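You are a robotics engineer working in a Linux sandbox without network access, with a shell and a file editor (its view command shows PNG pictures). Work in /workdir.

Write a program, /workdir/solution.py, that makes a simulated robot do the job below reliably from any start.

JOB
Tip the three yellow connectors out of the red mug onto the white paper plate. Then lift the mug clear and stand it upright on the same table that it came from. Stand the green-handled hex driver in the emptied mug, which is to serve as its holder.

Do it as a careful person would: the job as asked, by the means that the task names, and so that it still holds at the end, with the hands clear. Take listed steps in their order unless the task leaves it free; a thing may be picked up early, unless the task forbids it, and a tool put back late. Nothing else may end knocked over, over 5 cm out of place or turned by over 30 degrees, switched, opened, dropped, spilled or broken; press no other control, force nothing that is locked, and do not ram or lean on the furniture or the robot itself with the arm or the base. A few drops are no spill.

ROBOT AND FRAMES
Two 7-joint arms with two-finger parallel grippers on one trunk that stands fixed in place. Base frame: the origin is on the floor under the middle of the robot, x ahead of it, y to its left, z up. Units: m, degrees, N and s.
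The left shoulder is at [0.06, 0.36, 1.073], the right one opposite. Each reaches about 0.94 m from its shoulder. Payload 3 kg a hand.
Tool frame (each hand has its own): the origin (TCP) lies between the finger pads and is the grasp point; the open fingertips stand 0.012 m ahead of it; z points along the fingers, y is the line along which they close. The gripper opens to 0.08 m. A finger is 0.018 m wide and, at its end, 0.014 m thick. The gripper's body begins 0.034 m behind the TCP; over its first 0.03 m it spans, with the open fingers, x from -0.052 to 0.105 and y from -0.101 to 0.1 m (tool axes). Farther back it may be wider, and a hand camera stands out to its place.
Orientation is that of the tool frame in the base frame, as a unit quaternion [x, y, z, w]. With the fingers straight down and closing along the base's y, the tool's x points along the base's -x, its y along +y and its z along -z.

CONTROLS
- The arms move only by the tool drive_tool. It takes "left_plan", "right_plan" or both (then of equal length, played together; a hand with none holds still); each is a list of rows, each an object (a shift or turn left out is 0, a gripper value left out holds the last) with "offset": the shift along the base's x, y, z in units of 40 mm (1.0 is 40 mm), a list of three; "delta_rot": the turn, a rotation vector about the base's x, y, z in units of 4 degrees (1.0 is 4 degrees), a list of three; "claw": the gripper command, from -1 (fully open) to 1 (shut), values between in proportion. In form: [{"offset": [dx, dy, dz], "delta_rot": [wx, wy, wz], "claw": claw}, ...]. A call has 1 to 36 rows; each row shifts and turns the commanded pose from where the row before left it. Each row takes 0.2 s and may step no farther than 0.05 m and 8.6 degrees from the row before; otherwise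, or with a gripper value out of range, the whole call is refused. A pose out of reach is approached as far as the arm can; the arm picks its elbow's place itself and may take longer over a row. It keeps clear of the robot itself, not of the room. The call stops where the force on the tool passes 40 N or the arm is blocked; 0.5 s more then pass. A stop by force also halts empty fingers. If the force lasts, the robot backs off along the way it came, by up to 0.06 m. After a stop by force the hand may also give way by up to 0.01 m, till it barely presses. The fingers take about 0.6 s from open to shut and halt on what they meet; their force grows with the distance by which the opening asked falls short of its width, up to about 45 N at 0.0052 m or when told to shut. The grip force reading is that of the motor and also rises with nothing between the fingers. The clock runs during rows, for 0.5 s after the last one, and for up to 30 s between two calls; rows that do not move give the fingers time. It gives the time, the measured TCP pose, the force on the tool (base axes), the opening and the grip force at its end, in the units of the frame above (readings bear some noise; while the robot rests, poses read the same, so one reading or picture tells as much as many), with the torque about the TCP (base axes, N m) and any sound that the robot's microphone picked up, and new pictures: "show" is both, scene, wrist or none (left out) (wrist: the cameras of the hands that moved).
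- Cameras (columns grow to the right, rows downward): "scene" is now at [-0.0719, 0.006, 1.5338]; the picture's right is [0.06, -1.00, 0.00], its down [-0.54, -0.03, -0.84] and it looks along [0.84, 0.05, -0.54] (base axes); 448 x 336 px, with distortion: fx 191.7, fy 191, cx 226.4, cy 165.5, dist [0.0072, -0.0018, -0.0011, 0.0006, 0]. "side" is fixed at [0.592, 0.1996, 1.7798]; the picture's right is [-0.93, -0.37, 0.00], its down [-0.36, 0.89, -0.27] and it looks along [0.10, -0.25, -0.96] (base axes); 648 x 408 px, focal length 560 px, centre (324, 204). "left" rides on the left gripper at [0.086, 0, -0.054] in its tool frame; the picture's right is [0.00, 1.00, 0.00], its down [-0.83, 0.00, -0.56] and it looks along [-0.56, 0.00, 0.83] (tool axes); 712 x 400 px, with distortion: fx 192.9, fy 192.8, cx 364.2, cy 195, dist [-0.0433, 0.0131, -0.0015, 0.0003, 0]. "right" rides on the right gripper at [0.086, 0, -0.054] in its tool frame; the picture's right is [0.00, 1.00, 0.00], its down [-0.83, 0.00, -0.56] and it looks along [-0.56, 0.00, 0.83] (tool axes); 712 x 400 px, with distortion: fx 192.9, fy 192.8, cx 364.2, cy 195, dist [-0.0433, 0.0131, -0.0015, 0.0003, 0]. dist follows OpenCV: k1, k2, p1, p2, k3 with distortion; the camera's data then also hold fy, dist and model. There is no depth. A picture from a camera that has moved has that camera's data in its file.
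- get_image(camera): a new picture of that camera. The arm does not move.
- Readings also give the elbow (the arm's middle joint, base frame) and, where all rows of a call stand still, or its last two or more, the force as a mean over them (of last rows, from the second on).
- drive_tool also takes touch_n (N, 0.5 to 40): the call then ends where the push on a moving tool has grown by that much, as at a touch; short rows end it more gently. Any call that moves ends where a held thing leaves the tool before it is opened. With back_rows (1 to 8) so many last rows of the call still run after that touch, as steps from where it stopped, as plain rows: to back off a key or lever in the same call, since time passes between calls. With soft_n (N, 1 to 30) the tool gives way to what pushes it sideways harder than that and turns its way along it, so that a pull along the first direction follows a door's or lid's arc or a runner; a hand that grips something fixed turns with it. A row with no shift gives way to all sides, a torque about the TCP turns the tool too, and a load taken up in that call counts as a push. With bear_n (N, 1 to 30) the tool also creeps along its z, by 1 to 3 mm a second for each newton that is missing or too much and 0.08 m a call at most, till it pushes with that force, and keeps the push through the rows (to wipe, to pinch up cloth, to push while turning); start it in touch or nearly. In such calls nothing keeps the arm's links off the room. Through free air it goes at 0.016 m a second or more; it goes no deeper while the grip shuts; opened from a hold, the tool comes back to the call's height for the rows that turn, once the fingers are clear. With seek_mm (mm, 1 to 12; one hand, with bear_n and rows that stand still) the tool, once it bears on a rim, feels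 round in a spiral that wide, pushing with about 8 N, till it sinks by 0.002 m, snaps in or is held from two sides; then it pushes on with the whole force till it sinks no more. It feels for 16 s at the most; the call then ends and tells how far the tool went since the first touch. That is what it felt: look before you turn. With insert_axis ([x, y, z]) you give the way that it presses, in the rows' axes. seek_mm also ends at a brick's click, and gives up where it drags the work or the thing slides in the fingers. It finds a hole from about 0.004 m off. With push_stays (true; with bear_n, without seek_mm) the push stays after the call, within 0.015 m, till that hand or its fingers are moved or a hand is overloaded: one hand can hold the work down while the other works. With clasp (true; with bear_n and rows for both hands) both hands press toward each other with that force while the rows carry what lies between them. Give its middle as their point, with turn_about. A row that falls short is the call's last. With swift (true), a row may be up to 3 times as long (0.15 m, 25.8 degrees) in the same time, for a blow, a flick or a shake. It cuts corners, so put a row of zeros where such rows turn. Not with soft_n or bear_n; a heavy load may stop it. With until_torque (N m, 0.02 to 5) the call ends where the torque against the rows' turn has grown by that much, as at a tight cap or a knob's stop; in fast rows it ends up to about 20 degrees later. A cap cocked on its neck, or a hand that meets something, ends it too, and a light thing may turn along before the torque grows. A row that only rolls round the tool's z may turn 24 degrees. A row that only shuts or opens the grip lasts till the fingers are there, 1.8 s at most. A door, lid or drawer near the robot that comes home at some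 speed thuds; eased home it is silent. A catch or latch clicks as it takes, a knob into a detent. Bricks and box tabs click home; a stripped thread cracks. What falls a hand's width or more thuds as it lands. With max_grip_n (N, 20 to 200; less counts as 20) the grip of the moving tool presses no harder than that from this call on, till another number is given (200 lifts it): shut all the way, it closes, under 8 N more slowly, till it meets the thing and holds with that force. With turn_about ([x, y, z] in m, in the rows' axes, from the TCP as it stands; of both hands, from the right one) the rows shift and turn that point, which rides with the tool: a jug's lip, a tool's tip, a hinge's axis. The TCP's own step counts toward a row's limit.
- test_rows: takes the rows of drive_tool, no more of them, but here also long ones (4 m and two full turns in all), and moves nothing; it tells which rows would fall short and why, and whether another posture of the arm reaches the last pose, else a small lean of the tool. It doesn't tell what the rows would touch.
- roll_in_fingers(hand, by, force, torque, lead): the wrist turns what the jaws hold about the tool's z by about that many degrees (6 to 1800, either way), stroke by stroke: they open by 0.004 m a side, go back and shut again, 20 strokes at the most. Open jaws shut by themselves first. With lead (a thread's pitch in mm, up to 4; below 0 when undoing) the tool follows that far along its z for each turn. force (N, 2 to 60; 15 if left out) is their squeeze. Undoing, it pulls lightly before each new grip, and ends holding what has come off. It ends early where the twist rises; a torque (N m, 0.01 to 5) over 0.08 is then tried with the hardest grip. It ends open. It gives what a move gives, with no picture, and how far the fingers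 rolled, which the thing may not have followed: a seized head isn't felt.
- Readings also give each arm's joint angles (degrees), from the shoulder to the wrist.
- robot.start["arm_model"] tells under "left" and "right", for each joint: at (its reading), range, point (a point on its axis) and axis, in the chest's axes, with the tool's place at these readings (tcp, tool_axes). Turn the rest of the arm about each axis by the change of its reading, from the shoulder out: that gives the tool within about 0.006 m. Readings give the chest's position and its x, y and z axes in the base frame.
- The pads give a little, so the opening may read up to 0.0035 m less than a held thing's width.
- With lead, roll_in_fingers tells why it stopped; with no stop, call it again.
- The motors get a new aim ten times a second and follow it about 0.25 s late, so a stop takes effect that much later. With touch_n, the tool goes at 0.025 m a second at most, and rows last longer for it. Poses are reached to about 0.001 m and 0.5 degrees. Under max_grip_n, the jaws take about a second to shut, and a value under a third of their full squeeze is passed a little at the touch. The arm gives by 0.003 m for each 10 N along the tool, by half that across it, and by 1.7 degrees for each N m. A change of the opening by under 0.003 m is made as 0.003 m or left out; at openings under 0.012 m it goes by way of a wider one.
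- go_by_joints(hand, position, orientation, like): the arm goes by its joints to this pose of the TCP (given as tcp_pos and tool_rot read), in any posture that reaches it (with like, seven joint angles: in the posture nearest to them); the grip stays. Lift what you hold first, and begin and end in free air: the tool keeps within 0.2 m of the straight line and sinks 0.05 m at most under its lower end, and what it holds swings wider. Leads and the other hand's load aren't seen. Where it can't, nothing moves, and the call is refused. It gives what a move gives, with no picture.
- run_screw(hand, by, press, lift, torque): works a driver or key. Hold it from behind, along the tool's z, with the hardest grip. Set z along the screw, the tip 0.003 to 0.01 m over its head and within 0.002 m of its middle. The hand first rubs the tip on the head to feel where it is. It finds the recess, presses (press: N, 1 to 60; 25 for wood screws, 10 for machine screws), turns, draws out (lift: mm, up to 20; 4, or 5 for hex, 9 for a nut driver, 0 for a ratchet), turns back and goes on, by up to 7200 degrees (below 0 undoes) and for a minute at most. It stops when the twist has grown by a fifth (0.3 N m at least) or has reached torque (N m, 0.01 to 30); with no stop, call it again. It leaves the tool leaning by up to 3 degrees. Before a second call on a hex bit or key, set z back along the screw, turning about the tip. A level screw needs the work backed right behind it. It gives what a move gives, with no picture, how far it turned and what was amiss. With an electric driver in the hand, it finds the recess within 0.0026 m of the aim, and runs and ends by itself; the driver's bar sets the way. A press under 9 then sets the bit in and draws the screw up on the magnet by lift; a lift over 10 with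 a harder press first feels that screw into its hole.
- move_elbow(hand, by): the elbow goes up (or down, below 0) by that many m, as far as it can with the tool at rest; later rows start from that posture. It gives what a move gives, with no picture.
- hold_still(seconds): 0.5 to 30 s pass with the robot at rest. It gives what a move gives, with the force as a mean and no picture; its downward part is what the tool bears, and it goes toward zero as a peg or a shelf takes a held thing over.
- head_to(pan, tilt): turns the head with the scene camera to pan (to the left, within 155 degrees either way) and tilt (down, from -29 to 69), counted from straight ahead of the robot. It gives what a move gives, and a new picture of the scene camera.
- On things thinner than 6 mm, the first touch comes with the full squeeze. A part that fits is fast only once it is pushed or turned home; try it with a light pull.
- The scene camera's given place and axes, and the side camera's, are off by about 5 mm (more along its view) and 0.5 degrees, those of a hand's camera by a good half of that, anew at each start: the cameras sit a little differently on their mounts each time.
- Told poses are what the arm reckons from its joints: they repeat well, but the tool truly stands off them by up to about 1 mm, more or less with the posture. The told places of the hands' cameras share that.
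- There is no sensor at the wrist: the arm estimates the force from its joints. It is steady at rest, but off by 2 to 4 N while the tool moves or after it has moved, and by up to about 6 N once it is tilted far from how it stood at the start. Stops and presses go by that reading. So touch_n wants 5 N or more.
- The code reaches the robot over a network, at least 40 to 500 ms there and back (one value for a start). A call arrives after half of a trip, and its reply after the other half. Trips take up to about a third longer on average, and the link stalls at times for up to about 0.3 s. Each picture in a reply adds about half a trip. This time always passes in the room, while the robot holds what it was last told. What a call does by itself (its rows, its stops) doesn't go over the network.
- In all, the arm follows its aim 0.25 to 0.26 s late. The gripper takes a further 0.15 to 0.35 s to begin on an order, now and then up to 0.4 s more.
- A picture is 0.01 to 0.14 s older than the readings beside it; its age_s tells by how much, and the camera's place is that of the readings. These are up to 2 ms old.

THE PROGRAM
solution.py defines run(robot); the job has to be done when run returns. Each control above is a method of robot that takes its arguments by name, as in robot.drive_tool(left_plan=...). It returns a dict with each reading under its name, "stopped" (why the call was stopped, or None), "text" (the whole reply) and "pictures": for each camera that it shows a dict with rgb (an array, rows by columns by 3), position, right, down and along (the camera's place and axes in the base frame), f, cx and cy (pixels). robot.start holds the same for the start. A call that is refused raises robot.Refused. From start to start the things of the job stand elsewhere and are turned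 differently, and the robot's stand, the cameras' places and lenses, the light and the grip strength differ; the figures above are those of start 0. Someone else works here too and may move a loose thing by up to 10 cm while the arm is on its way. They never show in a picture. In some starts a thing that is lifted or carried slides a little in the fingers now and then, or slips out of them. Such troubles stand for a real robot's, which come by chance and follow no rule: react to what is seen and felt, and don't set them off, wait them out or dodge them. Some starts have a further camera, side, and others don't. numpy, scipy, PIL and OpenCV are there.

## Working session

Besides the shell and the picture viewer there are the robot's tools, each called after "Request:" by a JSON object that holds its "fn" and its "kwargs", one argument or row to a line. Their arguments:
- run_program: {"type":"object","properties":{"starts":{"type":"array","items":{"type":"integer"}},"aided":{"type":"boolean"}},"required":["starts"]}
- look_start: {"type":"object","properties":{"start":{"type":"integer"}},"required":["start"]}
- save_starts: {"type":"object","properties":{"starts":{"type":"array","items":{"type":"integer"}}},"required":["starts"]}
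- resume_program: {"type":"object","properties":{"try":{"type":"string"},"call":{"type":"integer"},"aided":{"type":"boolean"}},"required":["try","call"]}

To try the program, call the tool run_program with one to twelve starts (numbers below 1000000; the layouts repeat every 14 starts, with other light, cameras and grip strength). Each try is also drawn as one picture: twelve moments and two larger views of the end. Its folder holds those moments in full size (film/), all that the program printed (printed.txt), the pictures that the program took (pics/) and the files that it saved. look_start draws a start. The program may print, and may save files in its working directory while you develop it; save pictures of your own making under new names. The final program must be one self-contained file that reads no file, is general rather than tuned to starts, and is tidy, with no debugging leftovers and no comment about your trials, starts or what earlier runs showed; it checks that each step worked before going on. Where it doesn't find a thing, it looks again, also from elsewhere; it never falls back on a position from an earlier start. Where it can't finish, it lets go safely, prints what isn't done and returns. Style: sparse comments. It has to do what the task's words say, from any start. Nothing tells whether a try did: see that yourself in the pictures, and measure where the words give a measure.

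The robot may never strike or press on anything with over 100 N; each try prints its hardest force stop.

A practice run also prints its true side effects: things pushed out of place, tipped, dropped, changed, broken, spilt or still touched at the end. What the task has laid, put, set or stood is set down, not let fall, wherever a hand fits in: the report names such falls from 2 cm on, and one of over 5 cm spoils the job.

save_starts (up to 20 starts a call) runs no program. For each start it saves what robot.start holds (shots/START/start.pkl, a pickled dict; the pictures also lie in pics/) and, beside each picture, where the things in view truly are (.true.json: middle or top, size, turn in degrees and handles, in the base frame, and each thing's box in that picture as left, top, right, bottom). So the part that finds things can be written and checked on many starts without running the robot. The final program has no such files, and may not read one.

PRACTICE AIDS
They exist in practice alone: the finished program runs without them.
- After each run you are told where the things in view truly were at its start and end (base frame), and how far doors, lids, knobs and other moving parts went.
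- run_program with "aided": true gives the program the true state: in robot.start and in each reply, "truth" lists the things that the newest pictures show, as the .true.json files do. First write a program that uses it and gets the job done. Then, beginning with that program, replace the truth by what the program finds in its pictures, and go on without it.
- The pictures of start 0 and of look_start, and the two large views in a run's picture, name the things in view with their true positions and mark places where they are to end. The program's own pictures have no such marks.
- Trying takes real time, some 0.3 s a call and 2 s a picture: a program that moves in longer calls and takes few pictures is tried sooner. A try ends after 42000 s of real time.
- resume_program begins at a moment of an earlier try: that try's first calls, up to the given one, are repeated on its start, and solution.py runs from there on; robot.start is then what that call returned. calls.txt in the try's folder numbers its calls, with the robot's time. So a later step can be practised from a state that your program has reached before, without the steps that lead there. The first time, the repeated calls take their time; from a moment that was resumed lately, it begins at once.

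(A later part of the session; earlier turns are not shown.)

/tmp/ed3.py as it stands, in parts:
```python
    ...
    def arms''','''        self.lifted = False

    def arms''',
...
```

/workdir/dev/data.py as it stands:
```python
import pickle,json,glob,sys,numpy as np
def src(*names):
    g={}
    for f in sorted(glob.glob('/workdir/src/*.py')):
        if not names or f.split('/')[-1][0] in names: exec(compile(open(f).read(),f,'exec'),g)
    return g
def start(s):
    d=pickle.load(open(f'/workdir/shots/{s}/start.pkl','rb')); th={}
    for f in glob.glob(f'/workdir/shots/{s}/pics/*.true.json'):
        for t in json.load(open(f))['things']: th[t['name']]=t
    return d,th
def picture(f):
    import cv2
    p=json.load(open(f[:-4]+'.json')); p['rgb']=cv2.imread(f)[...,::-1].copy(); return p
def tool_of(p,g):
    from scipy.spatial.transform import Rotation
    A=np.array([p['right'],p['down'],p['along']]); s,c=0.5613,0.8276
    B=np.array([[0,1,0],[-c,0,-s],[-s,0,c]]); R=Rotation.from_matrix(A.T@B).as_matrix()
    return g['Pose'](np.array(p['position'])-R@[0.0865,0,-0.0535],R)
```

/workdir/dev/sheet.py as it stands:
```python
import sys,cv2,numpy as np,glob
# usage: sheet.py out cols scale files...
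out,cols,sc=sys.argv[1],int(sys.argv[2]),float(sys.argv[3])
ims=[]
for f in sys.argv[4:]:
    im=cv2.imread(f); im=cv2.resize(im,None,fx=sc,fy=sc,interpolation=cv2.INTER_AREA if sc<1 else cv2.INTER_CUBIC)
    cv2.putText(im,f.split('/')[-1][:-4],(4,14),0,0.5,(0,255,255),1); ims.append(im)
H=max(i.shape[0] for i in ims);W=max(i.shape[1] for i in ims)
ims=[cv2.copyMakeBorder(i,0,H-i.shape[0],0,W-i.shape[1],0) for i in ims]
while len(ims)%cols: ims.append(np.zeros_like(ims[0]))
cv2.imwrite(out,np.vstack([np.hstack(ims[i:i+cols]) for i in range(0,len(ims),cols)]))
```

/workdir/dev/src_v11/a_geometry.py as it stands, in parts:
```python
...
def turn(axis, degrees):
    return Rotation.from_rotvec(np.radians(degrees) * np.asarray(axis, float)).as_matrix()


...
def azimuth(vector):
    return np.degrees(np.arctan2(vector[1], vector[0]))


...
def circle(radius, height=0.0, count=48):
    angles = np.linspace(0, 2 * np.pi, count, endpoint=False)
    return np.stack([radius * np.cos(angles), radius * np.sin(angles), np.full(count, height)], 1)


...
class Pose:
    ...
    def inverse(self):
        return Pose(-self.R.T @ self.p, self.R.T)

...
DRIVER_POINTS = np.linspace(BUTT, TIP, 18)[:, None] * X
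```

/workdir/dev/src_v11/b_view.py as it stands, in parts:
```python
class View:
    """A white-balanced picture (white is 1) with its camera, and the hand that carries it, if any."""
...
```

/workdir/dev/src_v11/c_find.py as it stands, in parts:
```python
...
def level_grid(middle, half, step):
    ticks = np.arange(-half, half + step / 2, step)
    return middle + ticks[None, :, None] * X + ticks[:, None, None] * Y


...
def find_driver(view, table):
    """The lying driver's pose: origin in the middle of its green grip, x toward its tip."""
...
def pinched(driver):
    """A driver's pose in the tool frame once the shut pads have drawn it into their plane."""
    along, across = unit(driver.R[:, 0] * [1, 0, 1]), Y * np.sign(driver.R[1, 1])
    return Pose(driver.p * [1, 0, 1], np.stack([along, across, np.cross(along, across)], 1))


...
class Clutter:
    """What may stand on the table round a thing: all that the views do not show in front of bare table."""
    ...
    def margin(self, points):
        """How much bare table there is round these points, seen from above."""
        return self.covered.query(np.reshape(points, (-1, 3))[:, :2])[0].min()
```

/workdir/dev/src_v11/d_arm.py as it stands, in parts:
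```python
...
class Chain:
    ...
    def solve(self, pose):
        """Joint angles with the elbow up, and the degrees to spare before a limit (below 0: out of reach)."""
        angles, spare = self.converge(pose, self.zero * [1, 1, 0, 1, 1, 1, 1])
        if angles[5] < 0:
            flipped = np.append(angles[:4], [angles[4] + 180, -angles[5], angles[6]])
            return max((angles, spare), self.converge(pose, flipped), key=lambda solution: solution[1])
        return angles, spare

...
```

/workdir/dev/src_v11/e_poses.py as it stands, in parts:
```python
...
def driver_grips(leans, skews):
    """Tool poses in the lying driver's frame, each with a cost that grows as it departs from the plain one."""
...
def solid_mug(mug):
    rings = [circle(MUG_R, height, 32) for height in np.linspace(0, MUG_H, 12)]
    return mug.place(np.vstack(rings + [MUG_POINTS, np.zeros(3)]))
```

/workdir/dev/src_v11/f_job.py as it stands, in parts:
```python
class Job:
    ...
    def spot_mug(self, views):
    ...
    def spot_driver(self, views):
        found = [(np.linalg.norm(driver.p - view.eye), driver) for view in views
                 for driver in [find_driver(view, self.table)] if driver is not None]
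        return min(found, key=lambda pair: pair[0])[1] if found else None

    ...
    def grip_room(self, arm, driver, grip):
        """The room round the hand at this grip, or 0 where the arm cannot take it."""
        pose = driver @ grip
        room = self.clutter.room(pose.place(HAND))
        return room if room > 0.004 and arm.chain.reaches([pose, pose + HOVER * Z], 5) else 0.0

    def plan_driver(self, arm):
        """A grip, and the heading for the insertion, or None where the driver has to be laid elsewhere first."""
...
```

View /workdir/runs/062_start263/film.png

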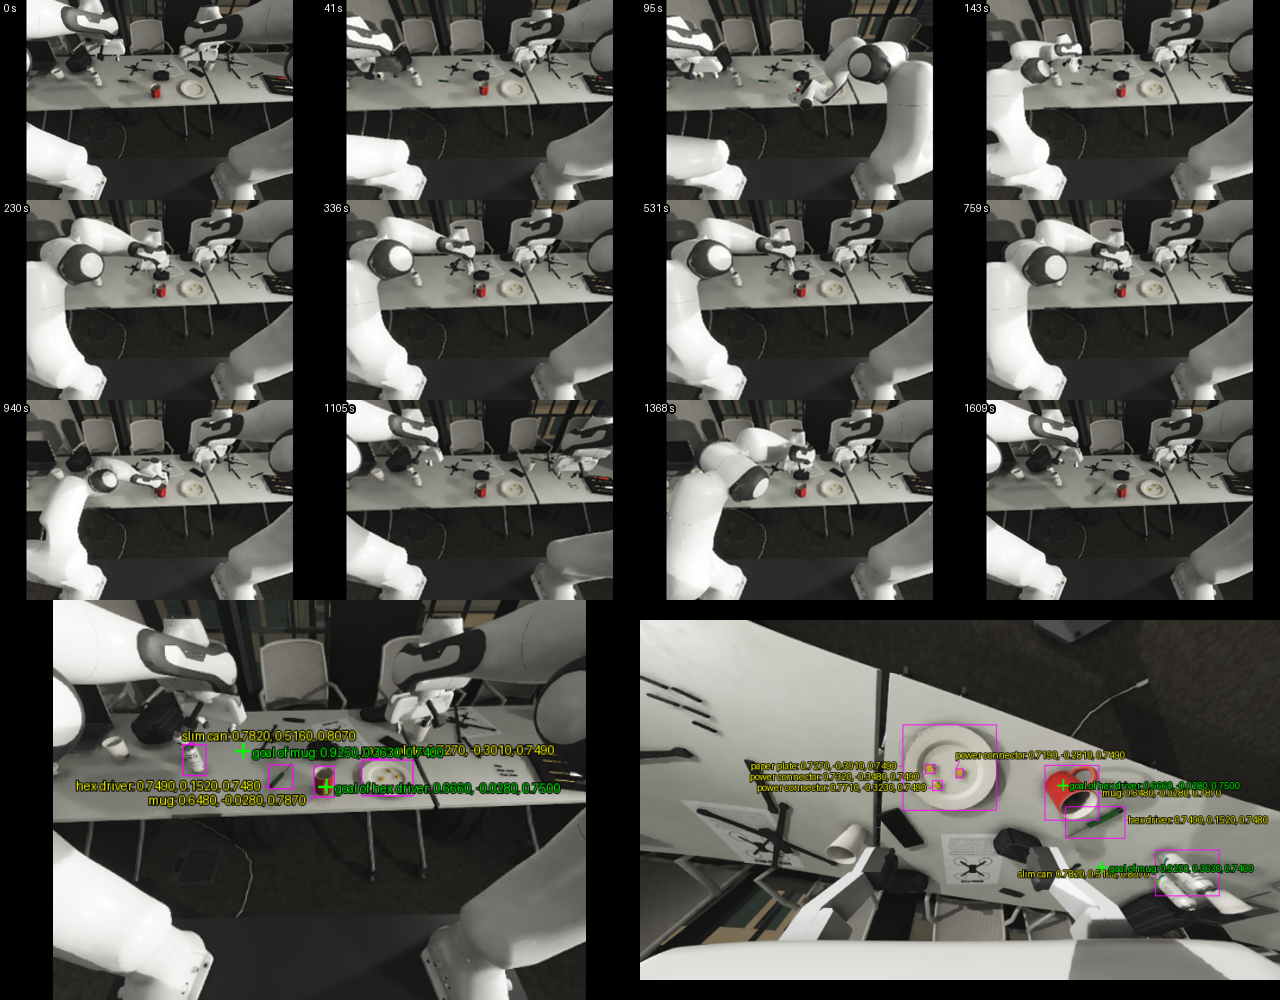

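```bash
cd /workdir && cat > dev/trace.py <<'E'
import sys,glob,json; sys.path.insert(0,'dev')
from data import *
g=src(); globals().update(g)
run=sys.argv[1]; a,b=int(sys.argv[2]),int(sys.argv[3])
L=[l.split() for l in open(f'runs/{run}/calls.txt')]
P=sorted(p for p in glob.glob(f'runs/{run}/pics/*.png') if not p.split('/')[-1].startswith('000'))
n=0; line=''; last=0
for l in L:
    c,t=int(l[0]),float(l[1])
    if l[-1]=='get_image':
        f=P[n]; n+=1
        if a<=c<=b:
            p=picture(f); tool=tool_of(p,g); extra=''
            if 'left' in f and len(sys.argv)>4:
                d=find_driver(View(p,tool),0.74)
                if d is not None: extra=f'drv {(d.p[:2]*1000).round().astype(int)} {azimuth(d.R[:,0]):.0f}'
            print(c,f'{t:.0f}s',line,'|',f.split('/')[-1][:-4],(tool.p*1000).round().astype(int),'z',tool.R[:,2].round(1),extra)
        line=''
    else: line+=('T ' if l[-1]=='test_rows' else f'{t-last:.0f} ')
    last=t
E
python dev/trace.py 062_start263 50 260 d | cut -c1-150
```

```text
51 69s 3  | 061_right [ 738 -235  874] z [ 0.   0.6 -0.8] 
53 71s 2  | 063_right [ 738 -249  881] z [ 0.   0.7 -0.7] 
55 74s 3  | 066_right [ 738 -267  879] z [ 0.   0.8 -0.6] 
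57 77s 3  | 068_right [ 737 -285  874] z [ 0.   0.9 -0.4] 
59 79s 1  | 070_right [ 737 -284  889] z [ 0.   0.9 -0.4] 
61 82s 4  | 073_right [ 735 -205  910] z [ 0.   0.3 -1. ] 
63 86s 3  | 075_right [ 697 -122  894] z [ 0.3 -0.4 -0.9] 
65 88s 2  | 078_right [672 -91 861] z [ 0.6 -0.6 -0.6] 
67 91s 3  | 080_right [597 -27 848] z [ 0.8  0.1 -0.6] 
75 107s 2 2 1 2 6 2 1  | 090_left [ 621  298 1070] z [ 0.  0. -1.] drv [835 309] -102
76 108s  | 091_right [ 620 -299 1069] z [ 0.  0. -1.] 
78 111s 3  | 094_right [723 -80 946] z [ 0.  0. -1.] 
81 116s 3 2  | 097_right [ 726 -302  952] z [ 0. -0. -1.] 
82 116s  | 098_left [ 621  298 1070] z [ 0.  0. -1.] drv [835 309] -100
83 116s  | 099_right [ 726 -302  952] z [ 0. -0. -1.] 
87 122s 2 1 3  | 104_left [796 278 965] z [ 0.1  0.  -1. ] drv [836 309] -100
89 126s 4  | 107_left [799 344 966] z [ 0.1 -0.  -1. ] drv [834 312] -99
94 134s T 3 1 3  | 113_left [839 321 863] z [-0.  -0.2 -1. ] drv [836 312] -100
97 138s 1 2  | 116_left [840 321 819] z [ 0.  -0.2 -1. ] drv [804 357] -99
103 147s 1 2 3 3 1  | 123_left [ 621  298 1069] z [-0.  0. -1.] drv [796 363] -98
104 148s  | 124_right [ 621 -299 1070] z [ 0. -0. -1.] 
107 152s 1 3  | 128_left [759 329 966] z [ 0.1  0.1 -1. ] drv [797 362] -99
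109 155s 4  | 130_left [759 395 965] z [ 0.1 -0.  -1. ] drv [796 365] -99
114 165s T 3 1 4  | 136_left [799 375 864] z [ 0.1  0.2 -1. ] drv [798 365] -99
117 168s 1 2  | 139_left [801 372 819] z [ 0.1  0.1 -1. ] drv [799 365] -99
119 171s 2  | 142_left [800 373 783] z [ 0.1  0.1 -1. ] drv [799 364] -99
121 172s 2  | 144_left [801 373 765] z [ 0.1  0.1 -1. ] drv [799 364] -99
127 184s 2 2 2 5 1  | 151_left [717 107 976] z [-0.2 -0.7 -0.6] drv [734  39] -2
131 191s 3 3 1  | 155_left [ 621  298 1070] z [-0. -0. -1.] drv [732  36] -3
132 191s  | 156_right [ 620 -299 1069] z [-0.  0. -1.] 
135 195s 1 3  | 160_left [684  23 965] z [ 0.1  0.  -1. ] drv [734  36] -3
137 199s 4  | 162_left [713  82 966] z [ 0.  -0.1 -1. ] drv [733  41] -2
141 204s T 1 3  | 166_left [746  39 863] z [-0.2  0.  -1. ] drv [734  38] -2
144 208s 1 2  | 170_left [747  38 819] z [-0.2  0.  -1. ] drv [735  39] -2
146 210s 2  | 172_left [748  38 783] z [-0.2  0.  -1. ] drv [735  39] -2
148 212s 1  | 174_left [748  38 766] z [-0.2  0.  -1. ] drv [736  39] -2
158 230s 2 1 1 2 4 1 2 1 2  | 186_left [687  25 966] z [ 0.1  0.  -1. ] drv [733  37] -2
160 233s 4  | 188_left [715  85 964] z [ 0.  -0.1 -1. ] drv [733  41] -2
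164 239s T 1 3  | 192_left [746  38 863] z [-0.2  0.  -1. ] drv [734  39] -1
167 242s 1 2  | 196_left [747  38 818] z [-0.2 -0.  -1. ] drv [734  39] -2
169 245s 2  | 198_left [747  39 783] z [-0.2 -0.  -1. ] drv [735  39] -2
171 246s 2  | 200_left [747  38 765] z [-0.2  0.  -1. ] drv [736  39] -2
181 264s 2 1 1 2 4 1 2 1 2  | 211_left [686  25 965] z [ 0.1  0.  -1. ] drv [734  37] -2
183 268s 4  | 213_left [715  85 964] z [ 0.  -0.1 -1. ] drv [733  42] -0
187 273s T 1 3  | 218_left [747  41 867] z [-0.2 -0.1 -1. ] drv [734  39] -2
190 277s 1 2  | 221_left [748  40 822] z [-0.2 -0.1 -1. ] drv [735  39] -1
192 279s 2  | 223_left [748  40 787] z [-0.2 -0.1 -1. ] drv [734  40] -2
194 281s 2  | 225_left [748  39 770] z [-0.2 -0.1 -1. ] drv [735  39] -2
206 315s 2 1 1 2 4 1 2 1 1 16 1  | 239_left [ 620  299 1069] z [ 0.  0. -1.] drv [730  33] -2
207 315s  | 240_right [ 620 -299 1069] z [-0.  0. -1.] 
210 329s 1 13  | 243_left [682  20 965] z [ 0.1  0.  -1. ] drv [733  32] -3
212 336s 6  | 246_left [712  80 965] z [ 0.  -0.1 -1. ] drv [733  37] -3
217 349s T 1 8 3  | 251_left [744  35 862] z [-0.  0. -1.] drv [737  36] -2
220 352s 1 2  | 254_left [746  34 818] z [-0.  0. -1.] drv [737  36] -3
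222 354s 2  | 257_left [746  33 782] z [-0. -0. -1.] drv [737  35] -3
224 356s 1  | 259_left [746  33 765] z [-0.  0. -1.] drv [737  36] -4
235 400s 2 1 2 10 4 1 4 1 10 8  | 272_left [688  20 966] z [ 0.1  0.  -1. ] drv [734  30] -4
237 406s 6  | 274_left [714  79 966] z [ 0.  -0.1 -1. ] drv [733  36] -2
241 416s T 1 7  | 278_left [748  31 868] z [-0.2 -0.1 -1. ] drv [734  33] -3
244 419s 1 2  | 281_left [748  34 822] z [-0.2 -0.1 -1. ] drv [735  33] -4
246 422s 2  | 284_left [749  33 787] z [-0.2 -0.1 -1. ] drv [734  33] -4
248 423s 2  | 286_left [748  33 769] z [-0.2 -0.1 -1. ] drv [735  33] -4
258 456s 2 1 2 10 4 1 4 2 7  | 297_left [688  19 965] z [ 0.1  0.  -1. ] drv [734  27] -4
260 463s 6  | 299_left [715  78 965] z [ 0.  -0.1 -1. ] drv [734  31] -4
```

```bash
cd /workdir && cat > dev/t_263.py <<'E'
import sys,time; sys.path.insert(0,'dev')
from data import *
import cv2
g=src(); globals().update(g)
np.set_printoptions(suppress=True,precision=3,linewidth=200)
d,th=start(11)
class R:
    start=d; Refused=Exception
job=Job(R()); job.table=0.74
def V(n,run='062_start263'):
    p=picture(f'runs/{run}/pics/{n}.png'); return View(p,tool_of(p,g))
def load(a,b,c,e):
    views=[V(a),V(b)]; close=[V(c),V(e)]
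    job.mug=job.spot_mug(views); job.driver=job.spot_driver(close)
    print(job.mug.p,job.driver.p,azimuth(job.driver.R[:,0]))
    job.clutter=Clutter(views+close,job.table,job.driver.place(DRIVER_POINTS),solid_mug(job.mug))
def draw(name):
  P=job.clutter.things.data; c=job.driver.p
  im=np.full((700,700,3),255,np.uint8); px=lambda p:(int(350-(p[1]-c[1])*1000),int(350-(p[0]-c[0])*1000))
  for p in job.clutter.covered.data: cv2.circle(im,px(p),4,(200,200,200),-1)
  for p in P[np.argsort(P[:,2])]:
    cv2.circle(im,px(p),4,tuple(int(x) for x in cv2.applyColorMap(np.uint8([[min(255,(p[2]-0.74)/0.15*255)]]),cv2.COLORMAP_JET)[0,0]),-1)
  for p in job.driver.place(DRIVER_POINTS): cv2.circle(im,px(p),5,(0,0,0),-1)
  cv2.imwrite(name,im)
arm=job.arms[0]; arm.can_follow=lambda p:True
if __name__=='__main__':
  load('155_left','156_right','160_left','162_left'); draw('view/c263.png')
  grip,yaw=job.plan_driver(arm); print(grip.p,grip.R,yaw,job.grip_room(arm,job.driver,grip))
  plain=min(driver_grips([0],[0]),key=lambda o:o[0])[1]; grip=pinched(grip.inverse()).inverse()
  rows=[]
  for shift in level_grid(np.zeros(3),0.15,0.03).reshape(-1,3):
    for y in range(-90,91,30):
        place=Pose(job.driver.p+shift,turn(Z,y)@job.driver.R)
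        rows.append((job.clutter.margin(place.place(DRIVER_POINTS)),job.grip_room(arm,place,grip),job.grip_room(arm,place,plain),arm.chain.solve(place@plain)[1],shift[0],shift[1],y))
  rows=np.array(rows); ok=rows[:,:4]>[0.04,0.015,0.035,20]; print(ok.sum(0),ok.all(1).sum()); print(rows[ok.sum(1)>=3][:30])
E
python dev/t_263.py; python dev/sheet.py view/s.png 2 1.0 runs/062_start263/pics/{155_left,156_right,160_left,162_left}.png
```

```text
[ 0.669 -0.028  0.74 ] [0.733 0.041 0.748] -1.9091491699218808
[0.011 0.    0.005] [[-0.985  0.    -0.174]
 [ 0.     1.     0.   ]
 [ 0.174  0.    -0.985]] None 0.013386826936644778
[  3  45  21 456] 0
[[  0.023   0.016   0.046  35.599   0.06    0.12  -90.   ]
 [  0.003   0.042   0.047  51.964  -0.03    0.15  -90.   ]
 [  0.005   0.026   0.042  52.704  -0.03    0.15  -60.   ]
 [  0.003   0.042   0.06   47.784   0.      0.15  -90.   ]
 [  0.002   0.043   0.06   42.969   0.03    0.15  -90.   ]
 [  0.049   0.041   0.036  16.495   0.03    0.15   90.   ]]
```

View /workdir/view/c263.png

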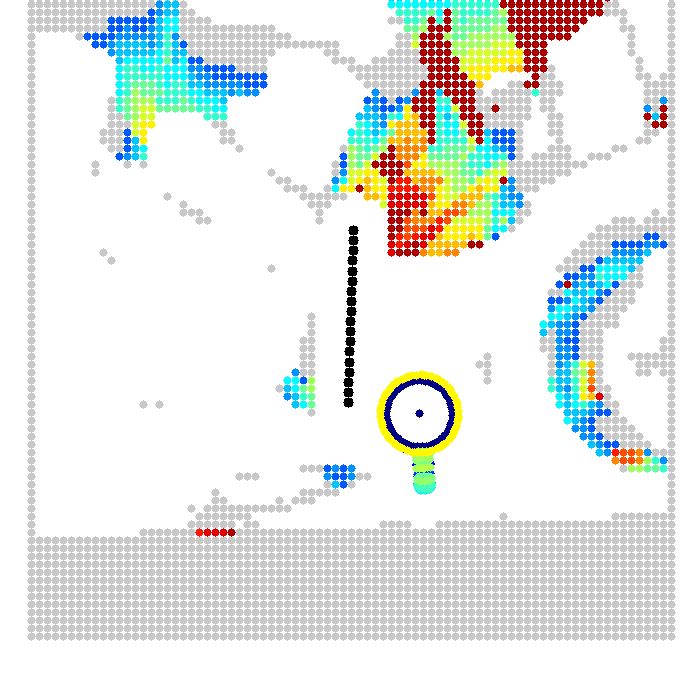

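View /workdir/view/s.png

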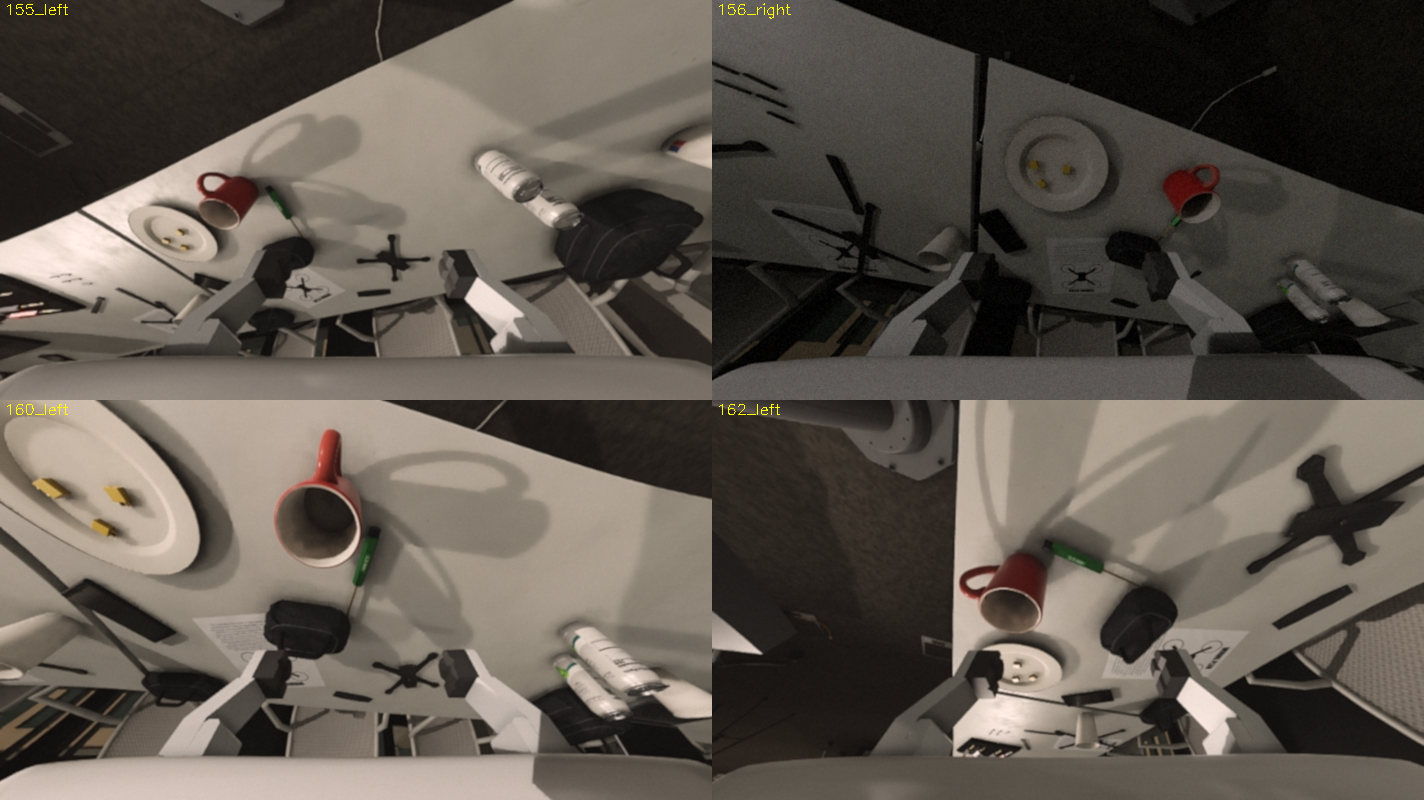

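```bash
cd /workdir && python dev/trace.py 062_start263 260 700 d | cut -c1-130 | awk '{k=$0; sub(/.*\| [0-9]+_/,"",k); print}' | awk 'NR%1==0' | grep -v "^[0-9]* [0-9]*s [12]  |" | grep -v "^[0-9]* [0-9]*s 1 2  |" | grep -v _right | head -90
```

```text
260 463s 6  | 299_left [715  78 965] z [ 0.  -0.1 -1. ] drv [734  31] -4
265 476s T 1 8 3  | 305_left [746  28 862] z [ 0. -0. -1.] drv [738  30] -4
277 509s 2 2 1 3 12 6 2 1  | 318_left [ 620  299 1069] z [ 0.  0. -1.] drv [731  27] -5
281 524s 1 13  | 322_left [684  15 965] z [ 0.1  0.  -1. ] drv [735  27] -5
283 531s 7  | 325_left [713  74 965] z [ 0.  -0.1 -1. ] drv [734  32] -3
288 544s T 1 8 3  | 330_left [746  29 862] z [-0. -0. -1.] drv [738  30] -4
306 596s 3 1 2 10 4 1 4 1 10 8  | 349_left [689  14 965] z [ 0.1  0.  -1. ] drv [735  25] -4
308 602s 7  | 352_left [716  76 966] z [ 0.  -0.1 -1. ] drv [734  30] -2
313 616s T 2 8 3  | 357_left [746  25 862] z [-0. -0. -1.] drv [738  28] -4
331 666s 2 2 2 10 3 1 4 1 10 8  | 376_left [690  12 965] z [ 0.1  0.  -1. ] drv [736  23] -4
333 673s 6  | 378_left [716  71 965] z [ 0.  -0.1 -1. ] drv [736  28] -2
338 687s T 1 8 3  | 384_left [767  25 863] z [ 0.2 -0.  -1. ] drv [739  26] -4
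360 744s 3 2 2 9 4 1 4 2 1 3 10 6 2 1  | 407_left [ 621  298 1071] z [ 0.  0. -1.] drv [733  21] -2
364 759s 1 14  | 412_left [686   9 965] z [ 0.1  0.  -1. ] drv [736  21] -6
366 766s 7  | 414_left [715  67 965] z [ 0.  -0.1 -1. ] drv [735  26] -4
371 780s T 1 8 3  | 419_left [766  22 864] z [ 0.2 -0.  -1. ] drv [739  24] -4
389 830s 2 1 2 10 4 1 4 1 10 8  | 438_left [689   7 967] z [ 0.1  0.  -1. ] drv [738  18] -5
391 837s 6  | 440_left [719  69 964] z [ 0.  -0.1 -1. ] drv [735  23] -4
396 851s T 1 8 3  | 446_left [767  19 863] z [ 0.2 -0.  -1. ] drv [739  21] -4
409 868s 2 1 2 1 3  | 459_left [767  16 785] z [ 0.2 -0.  -1. ] 
415 894s 3 12 6 3 2  | 466_left [ 620  298 1070] z [-0. -0. -1.] drv [731  17] -3
419 909s 1 14  | 470_left [684   6 964] z [ 0.1  0.  -1. ] 
421 916s 7  | 472_left [713  65 965] z [ 0.  -0.1 -1. ] drv [734  23] -2
426 930s T 1 8 3  | 477_left [765  20 863] z [ 0.2 -0.  -1. ] drv [738  21] -2
444 981s 2 1 2 10 4 1 4 2 10 8  | 496_left [688   5 965] z [ 0.1  0.  -1. ] 
446 988s 7  | 498_left [717  64 965] z [ 0.  -0.1 -1. ] drv [734  20] -2
451 1002s T 1 8 3  | 504_left [765  17 864] z [ 0.2 -0.  -1. ] drv [739  19] -2
469 1052s 3 1 2 9 4 1 4 1 10 8  | 523_left [689   3 966] z [ 0.1  0.  -1. ] 
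471 1059s 7  | 525_left [718  62 966] z [ 0.  -0.1 -1. ] drv [735  21] -0
475 1068s T 1 6  | 529_left [750  20 866] z [-0.2 -0.1 -1. ] drv [736  18] -2
478 1072s 1 3  | 532_left [750  18 822] z [-0.2 -0.1 -1. ] drv [737  18] -2
489 1085s 2 1 2 0 1 2  | 543_left [749  17 788] z [-0.2 -0.1 -1. ] drv [722  19] -5
494 1109s 3 17 2 1  | 549_left [ 622  298 1069] z [-0.  0. -1.] drv [725  16] -5
498 1124s 1 14  | 553_left [676   5 965] z [ 0.1  0.  -1. ] 
500 1131s 7  | 555_left [709  61 965] z [ 0.  -0.1 -1. ] drv [727  20] -5
504 1140s T 1 6  | 559_left [760  16 863] z [ 0.  0. -1.] drv [727  18] -5
507 1144s 1 3  | 562_left [760  15 817] z [-0. -0. -1.] drv [728  18] -5
521 1178s 2 1 2 10 2 1 4 1 6  | 577_left [680   5 965] z [ 0.1  0.  -1. ] 
523 1185s 7  | 579_left [709  65 965] z [ 0.  -0.1 -1. ] drv [728  19] -5
527 1193s T 1 6  | 583_left [761  15 862] z [ 0. -0. -1.] drv [728  17] -5
544 1232s 2 1 2 10 3 1 4 2 6  | 601_left [681   4 965] z [ 0.1  0.  -1. ] 
546 1238s 7  | 603_left [710  63 965] z [ 0.  -0.1 -1. ] drv [729  20] -6
551 1252s T 1 8 4  | 608_left [742  17 862] z [-0.2  0.  -1. ] drv [733  18] -5
575 1294s 2 1 2 9 4 2 2 2 1 2 1 1 1 1 1 1  | 632_left [752  18 859] z [-0.2  0.  -1. ] drv [732  14] -5
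581 1315s 2 1 9 8  | 639_left [682   2 966] z [ 0.1  0.  -1. ] 
583 1322s 7  | 641_left [711  58 966] z [ 0.  -0.1 -1. ] drv [727  17] -6
587 1330s T 1 6  | 645_left [760  13 867] z [-0.  -0.1 -1. ] drv [728  15] -5
604 1368s 2 1 2 10 3 1 4 1 7  | 663_left [680   3 965] z [ 0.1  0.  -1. ] 
606 1375s 7  | 665_left [711  62 966] z [ 0.  -0.1 -1. ] drv [725  17] -6
611 1389s T 1 8 4  | 670_left [737  14 863] z [-0.2  0.  -1. ] drv [730  14] -5
625 1424s 1 2 1 3 12 7 2 1  | 684_left [ 620  299 1071] z [ 0.  0. -1.] drv [723  12] -5
629 1440s 1 14  | 688_left [675   0 965] z [ 0.1  0.  -1. ] 
631 1446s 7  | 691_left [704  60 965] z [ 0.  -0.1 -1. ] drv [725  17] -5
635 1455s T 1 6  | 695_left [757  11 862] z [-0.  0. -1.] drv [725  15] -5
652 1493s 2 1 2 10 2 1 4 1 6  | 712_left [677   2 965] z [ 0.1  0.  -1. ] drv [726  16] -18
654 1499s 7  | 714_left [707  62 965] z [ 0.  -0.1 -1. ] drv [725  18] -13
658 1508s T 1 6  | 718_left [757  10 866] z [-0.  -0.1 -1. ] drv [726  15] -13
675 1554s 2 1 2 15 4 1 4 1 8  | 736_left [681 145 965] z [ 0.1  0.  -1. ] drv [726 160] -13
677 1560s 6  | 738_left [699 206 965] z [ 0.  -0.1 -1. ] drv [725 165] -13
682 1572s T 3 1 6  | 743_left [716 166 861] z [-0. -0. -1.] drv [726 162] -13
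696 1593s 2 1 2 3 1 3  | 757_left [716 164 854] z [-0. -0. -1.] drv [721 166] -28
```

```bash
cd /workdir && python dev/trace.py 062_start262 0 140 | cut -c1-130 | sed -n 1,60p; echo; python dev/trace.py 062_start266 55 100 d | cut -c1-130
```

```text
1 0s  | 001_left [ 614  218 1129] z [ 0.  0. -1.] 
2 1s  | 002_right [ 574 -238 1064] z [ 0. -0. -1.] 
7 13s 4 T 1 6  | 009_right [582  66 852] z [ 0.8 -0.  -0.5] 
10 16s 1 2  | 012_right [605  70 834] z [ 0.8  0.  -0.5] 
12 18s 2  | 014_right [621  70 827] z [ 0.8  0.  -0.5] 
14 20s 2  | 017_right [645  70 810] z [ 0.8  0.  -0.5] 
16 22s 1  | 019_right [646  71 811] z [ 0.8 -0.  -0.5] 
19 25s 2 2  | 023_right [646  70 841] z [ 0.8 -0.  -0.5] 
21 29s 4  | 026_right [729  40 886] z [ 0.3 -0.2 -0.9] 
24 33s 3 1  | 029_right [774  -3 909] z [ 0.1 -0.2 -1. ] 
26 37s 3  | 032_right [732  38 903] z [ 0.3 -0.4 -0.9] 
28 41s 4  | 034_right [667  64 877] z [ 0.8 -0.2 -0.6] 
30 44s 2  | 037_right [644  69 858] z [ 0.9  0.  -0.4] 
32 45s 1  | 039_right [643  65 849] z [ 0.9  0.  -0.4] 
41 78s 2 2 1 4 12 8 2 1  | 051_left [ 620  298 1071] z [-0. -0. -1.] 
42 79s  | 052_right [ 620 -300 1071] z [ 0.  0. -1.] 
48 103s 3 T 1 11 9  | 061_right [578  60 851] z [ 0.8  0.  -0.5] 
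51 106s 1 2  | 064_right [599  65 834] z [ 0.8  0.  -0.5] 
53 108s 2  | 066_right [616  66 823] z [ 0.8  0.  -0.5] 
55 110s 2  | 069_right [639  67 810] z [ 0.8  0.  -0.5] 
57 112s 1  | 071_right [640  66 811] z [ 0.8  0.  -0.5] 
60 115s 2 2  | 074_right [640  66 840] z [ 0.8  0.  -0.5] 
62 121s 6  | 077_right [726  39 886] z [ 0.3 -0.2 -0.9] 
64 127s 6  | 079_right [805 -51 889] z [ 0.   0.2 -1. ] 
66 131s 4  | 082_right [794 -83 874] z [ 0.4  0.5 -0.8] 
68 134s 2  | 084_right [787 -93 876] z [ 0.4  0.6 -0.7] 
70 137s 3  | 086_right [ 779 -109  876] z [ 0.5  0.7 -0.6] 
72 140s 3  | 089_right [ 768 -123  871] z [ 0.5  0.7 -0.4] 
74 142s 2  | 091_right [ 769 -122  886] z [ 0.5  0.7 -0.4] 
76 147s 4  | 093_right [808 -74 896] z [ 0.1  0.4 -0.9] 
78 151s 4  | 096_right [786 -17 906] z [-0.  0. -1.] 
80 156s 4  | 098_right [727  36 903] z [ 0.3 -0.2 -0.9] 
82 160s 4  | 101_right [664  63 875] z [ 0.7 -0.2 -0.7] 
84 163s 2  | 103_right [639  65 857] z [ 0.8  0.  -0.6] 
86 164s 2  | 105_right [644  67 847] z [ 0.8  0.  -0.6] 
95 198s 2 3 1 4 12 8 2 1  | 117_left [ 620  299 1071] z [-0.  0. -1.] 
96 198s  | 118_right [ 621 -300 1070] z [-0.  0. -1.] 
98 202s 4  | 120_left [764 119 947] z [ 0.  0. -1.] 
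101 216s 3 11  | 124_right [ 747 -134  953] z [-0. -0. -1.] 
102 216s  | 125_left [ 620  299 1071] z [ 0. -0. -1.] 
103 216s  | 126_right [ 747 -134  952] z [-0. -0. -1.] 
107 231s 11 1 2  | 131_left [758 173 966] z [ 0.1  0.  -1. ] 
109 234s 4  | 133_left [772 237 968] z [ 0.  -0.1 -1. ] 
114 255s T 14 1 3  | 139_left [796 192 864] z [ 0. -0. -1.] 
117 259s 1 2  | 142_left [797 194 818] z [-0.  0. -1.] 
119 261s 2  | 144_left [796 193 784] z [ 0. -0. -1.] 
121 263s 2  | 146_left [797 193 765] z [-0. -0. -1.] 
126 273s 2 1 2 5  | 152_right [ 515   -4 1070] z [ 0.6  0.2 -0.8] 
128 275s 2  | 154_right [ 515   -4 1070] z [ 0.6  0.2 -0.8] 
130 279s 3  | 156_right [ 515   -4 1070] z [ 0.6  0.2 -0.8] 
138 295s 2 3 1 2 1 1 5  | 165_left [ 673  131 1045] z [ 0.1 -0.2 -1. ] 
139 295s  | 166_right [ 515   -4 1070] z [ 0.6  0.2 -0.8] 

57 90s 3 2  | 071_right [ 710 -142  951] z [-0. -0. -1.] 
58 91s  | 072_left [ 620  299 1071] z [-0. -0. -1.] drv [790 238] -60
59 91s  | 073_right [ 710 -142  952] z [-0. -0. -1.] 
63 98s 3 1 3  | 078_left [745 211 964] z [ 0.1  0.  -1. ] drv [791 237] -60
65 101s 4  | 080_left [757 275 967] z [ 0. -0. -1.] drv [793 238] -59
70 110s T 3 1 2  | 087_left [786 247 863] z [-0. -0. -1.] drv [794 238] -59
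73 113s 1 2  | 090_left [787 246 818] z [ 0. -0. -1.] drv [778 298] -59
75 116s 2  | 093_left [786 246 783] z [-0. -0. -1.] drv [778 297] -59
82 128s 2 1 2 3 3 1  | 101_left [ 619  299 1070] z [-0.  0. -1.] drv [774 296] -61
83 128s  | 102_right [ 621 -300 1070] z [ 0. -0. -1.] 
86 132s 1 3  | 106_left [731 265 967] z [ 0.1  0.  -1. ] drv [775 295] -59
88 136s 4  | 108_left [738 331 967] z [ 0. -0. -1.] drv [776 297] -59
93 145s T 3 1 2  | 114_left [769 304 862] z [-0. -0. -1.] drv [778 297] -60
96 148s 1 2  | 117_left [772 305 818] z [-0. -0. -1.] drv [779 296] -59
98 151s 2  | 120_left [771 304 783] z [-0.  0. -1.] drv [779 296] -59
100 153s 2  | 122_left [771 305 764] z [ 0. -0. -1.] drv [780 295] -59
```

```bash
cd /workdir && cat > solution.py <<'E'
def run(robot):
    print(robot.start["text"][:1500])
E
sed -n '20,24p' runs/062_start262/calls.txt; sed -n '195,206p' runs/062_start263/calls.txt;  sed -n '97,101p' runs/058_start253/calls.txt
```

```text
20 28.8 s drive_tool
21 28.9 s get_image
22 31.5 s drive_tool
23 32.8 s drive_tool
24 33.0 s get_image
195 283.1 s drive_tool
196 284.3 s drive_tool
197 285.7 s drive_tool
198 287.8 s drive_tool
199 292.0 s drive_tool
200 293.2 s drive_tool
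201 295.2 s drive_tool
202 296.1 s drive_tool
203 297.5 s drive_tool
204 313.3 s drive_tool
205 314.5 s drive_tool
206 314.6 s get_image
97 145.0 s drive_tool
98 146.4 s drive_tool
99 150.6 s drive_tool
100 153.9 s drive_tool
101 163.8 s drive_tool
```

Request:
{"fn": "resume_program", "kwargs": {
  "try": "062_start262",
  "call": 22
}}

```text
start 262: the program ran to its end; ended at 32 s after 0 calls; force stops 0; side effects: tea mug tipped; tea mug is still touched; picture: runs/063_start262/film.png
truly, at the start (base frame, m): mug middle [0.692, 0.07, 0.787], turned 180.0 degrees; paper plate middle [0.748, -0.133, 0.749], turned 3.0 degrees; power connector middle [0.696, 0.062, 0.751], turned 0.0 degrees; power connector middle [0.724, 0.062, 0.751], turned 0.0 degrees; power connector middle [0.71, 0.085, 0.751], turned 0.0 degrees; second window-side table top top [0.975, 0.413, 0.74], turned -88.0 degrees; hex driver middle [0.84, 0.206, 0.748], turned 13.0 degrees
truly, at the end (base frame, m): mug middle [0.776, -0.009, 0.841], turned 108.0 degrees; paper plate middle [0.748, -0.133, 0.749], turned 3.0 degrees; power connector middle [0.764, 0.002, 0.799], turned -92.0 degrees; power connector middle [0.768, -0.006, 0.785], turned -92.0 degrees; power connector middle [0.784, 0.003, 0.79], turned -58.0 degrees; second window-side table top top [0.975, 0.413, 0.74], turned -88.0 degrees; hex driver middle [0.84, 0.206, 0.748], turned 13.0 degrees; tool pouch middle [0.937, 0.023, 0.791], turned 90.0 degrees; build sheet middle [1.102, -0.067, 0.74], its own corners [[0.927, -0.019, 0.74], [0.999, -0.217, 0.74], [1.278, -0.115, 0.741], [1.206, 0.082, 0.74]], 100% lying open; slim can middle [0.832, 0.566, 0.807], turned 55.0 degrees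; mobile phone middle [1.015, -0.336, 0.744], turned -50.0 degrees
time: 31.5
left_tcp_pos: [0.5004, 0.5002, 1.0704]
left_tool_rot: [0.0, 1.0, 0.0, 0.0]
left_ft_force: [-1.1, 0.9, -0.2]
left_torque: [-0.21, -0.04, -0.13]
left_gripper_width: 0.0801
left_grip_force: 0.0
left_joint angles: [-5.9, -14.8, -11.1, 134.7, -3.3, 59.8, -15.1]
left_elbow: [0.0561, 0.376, 1.399]
right_tcp_pos: [0.7744, -0.0039, 0.8935]
right_tool_rot: [0.807, -0.581, 0.083, 0.063]
right_ft_force: [-0.7, -2.5, -4.5]
right_torque: [0.16, 0.06, 0.03]
right_gripper_width: 0.0138
right_grip_force: 43.8
right_joint angles: [23.2, 74.9, 24.2, 25.6, -35.0, 85.1, -73.7]
right_elbow: [0.3451, -0.2009, 1.0827]
right hand out of reach, approached as far as the arm can: row 7 (row 7: the arm is stretched; short by 0.011 m and 5.0 degrees)
right joints allow a turn about the tool's z of: [200.0, -130.0]
chest position: [0.0002, -0.0, 1.073]
chest axes: [[1.0, 0.0, -0.0001], [0.0, 1.0, 0.0001], [0.0001, -0.0001, 1.0]]
head pan, tilt: [7.3, 45.9]
```

Request:
{"fn": "resume_program", "kwargs": {
  "try": "058_start253",
  "call": 99
}}

```text
start 253: the program ran to its end; ended at 151 s after 0 calls; force stops 0; side effects: driver is still touched; picture: runs/064_start253/film.png
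truly, at the start (base frame, m): mug middle [0.642, -0.03, 0.787], turned 180.0 degrees; paper plate middle [0.735, -0.366, 0.749], turned 95.0 degrees; power connector middle [0.646, -0.038, 0.751], turned 0.0 degrees; power connector middle [0.674, -0.038, 0.751], turned 0.0 degrees; power connector middle [0.66, -0.015, 0.751], turned 0.0 degrees; second window-side table top top [0.925, 0.313, 0.74], turned -88.0 degrees; hex driver middle [0.762, 0.095, 0.748], turned 143.0 degrees
truly, at the end (base frame, m): mug middle [0.631, -0.027, 0.787], turned -177.0 degrees; paper plate middle [0.735, -0.366, 0.749], turned 95.0 degrees; power connector middle [0.704, -0.382, 0.749], turned 5.0 degrees; power connector middle [0.764, -0.419, 0.749], turned 178.0 degrees; power connector middle [0.753, -0.348, 0.749], turned -49.0 degrees; second window-side table top top [0.925, 0.313, 0.74], turned -88.0 degrees; hex driver middle [0.766, 0.014, 0.981], turned -128.0 degrees; tool pouch middle [0.887, -0.077, 0.791], turned 90.0 degrees; carbon frame middle [1.042, 0.192, 0.744], turned 30.0 degrees; build sheet middle [1.052, -0.167, 0.74], its own corners [[0.877, -0.119, 0.74], [0.949, -0.317, 0.74], [1.228, -0.215, 0.741], [1.156, -0.018, 0.74]], 100% lying open; slim can middle [0.782, 0.466, 0.807], turned 55.0 degrees
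time: 150.6
left_tcp_pos: [0.7913, 0.0481, 0.9447]
left_tool_rot: [0.856, 0.454, -0.198, 0.148]
left_ft_force: [-0.8, 0.2, -0.5]
left_torque: [-0.03, 0.19, 0.38]
left_gripper_width: 0.0164
left_grip_force: 27.7
left_joint angles: [7.3, 74.4, 36.8, 24.9, -6.7, 87.4, -103.9]
left_elbow: [0.373, 0.27, 1.0939]
left hand out of reach, approached as far as the arm can: row 18 (row 18: the arm is stretched; short by 0.003 m and 4.0 degrees)
right_tcp_pos: [0.4534, -0.0968, 1.0698]
right_tool_rot: [-0.165, 0.921, 0.061, 0.347]
right_ft_force: [-0.4, 2.1, 0.4]
right_torque: [-0.45, 0.15, -0.27]
right_gripper_width: 0.0798
right_grip_force: 0.1
right_joint angles: [13.6, -24.9, 19.1, 159.7, -18.1, 3.9, 31.4]
right_elbow: [-0.0071, -0.3478, 1.3919]
left joints allow a turn about the tool's z of: [100.0, -230.0]
chest position: [-0.0003, -0.0, 1.0729]
chest axes: [[1.0, 0.0, 0.0], [0.0, 1.0, 0.0], [0.0, 0.0, 1.0]]
head pan, tilt: [1.7, 32.7]
```

Request:
{"fn": "resume_program", "kwargs": {
  "try": "062_start263",
  "call": 203
}}

```text
start 263: the program ran to its end; ended at 298 s after 0 calls; force stops 0; side effects: none; picture: runs/065_start263/film.png
truly, at the start (base frame, m): mug middle [0.642, 0.02, 0.787], turned 180.0 degrees; paper plate middle [0.727, -0.301, 0.749], turned -72.0 degrees; power connector middle [0.646, 0.012, 0.751], turned 0.0 degrees; power connector middle [0.674, 0.012, 0.751], turned 0.0 degrees; power connector middle [0.66, 0.035, 0.751], turned 0.0 degrees; second window-side table top top [0.925, 0.363, 0.74], turned -88.0 degrees; hex driver middle [0.831, 0.28, 0.748], turned -100.0 degrees; slim can middle [0.782, 0.516, 0.807], turned 55.0 degrees
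truly, at the end (base frame, m): mug middle [0.651, -0.023, 0.787], turned -178.0 degrees; paper plate middle [0.727, -0.301, 0.749], turned -72.0 degrees; power connector middle [0.771, -0.323, 0.749], turned 56.0 degrees; power connector middle [0.732, -0.348, 0.749], turned -55.0 degrees; power connector middle [0.719, -0.281, 0.749], turned 12.0 degrees; second window-side table top top [0.925, 0.363, 0.74], turned -88.0 degrees; hex driver middle [0.766, 0.035, 0.748], turned -3.0 degrees; tool pouch middle [0.89, -0.029, 0.791], turned 88.0 degrees; build sheet middle [1.052, -0.118, 0.74], its own corners [[0.877, -0.07, 0.74], [0.948, -0.267, 0.74], [1.228, -0.166, 0.741], [1.156, 0.031, 0.74]], 100% lying open; carbon frame middle [1.042, 0.242, 0.744], turned 30.0 degrees
time: 297.5
left_tcp_pos: [0.7636, 0.0403, 0.8687]
left_tool_rot: [0.016, 0.996, 0.001, -0.087]
left_ft_force: [-3.7, -0.3, 0.0]
left_torque: [0.01, -0.41, -0.04]
left_gripper_width: 0.0403
left_grip_force: 0.1
left_joint angles: [21.6, 73.6, 6.2, 28.2, -2.1, 87.5, 22.4]
left_elbow: [0.36, 0.231, 1.0838]
left hand out of reach, approached as far as the arm can: row 4 (row 4: the arm is stretched; short by 0.012 m and 0.0 degrees)
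right_tcp_pos: [0.6201, -0.3002, 1.0689]
right_tool_rot: [-0.174, 0.985, 0.001, -0.001]
right_ft_force: [1.6, -0.2, -1.6]
right_torque: [-0.08, 0.11, 0.03]
right_gripper_width: 0.0798
right_grip_force: 0.0
right_joint angles: [16.0, 2.9, -10.1, 115.3, 0.7, 62.0, -14.4]
right_elbow: [0.1569, -0.347, 1.3839]
left joints allow a turn about the tool's z of: [230.0, -100.0]
chest position: [0.0002, -0.0001, 1.073]
chest axes: [[1.0, 0.0, 0.0], [0.0, 1.0, 0.0], [0.0, 0.0, 1.0]]
head pan, tilt: [-1.0, 47.7]
```

```bash
cd /workdir && cp dev/solution_v11.py solution.py && md5sum solution.py
```

```text
e4ae3e855148f82d635ebdc33dead1fb  solution.py
```

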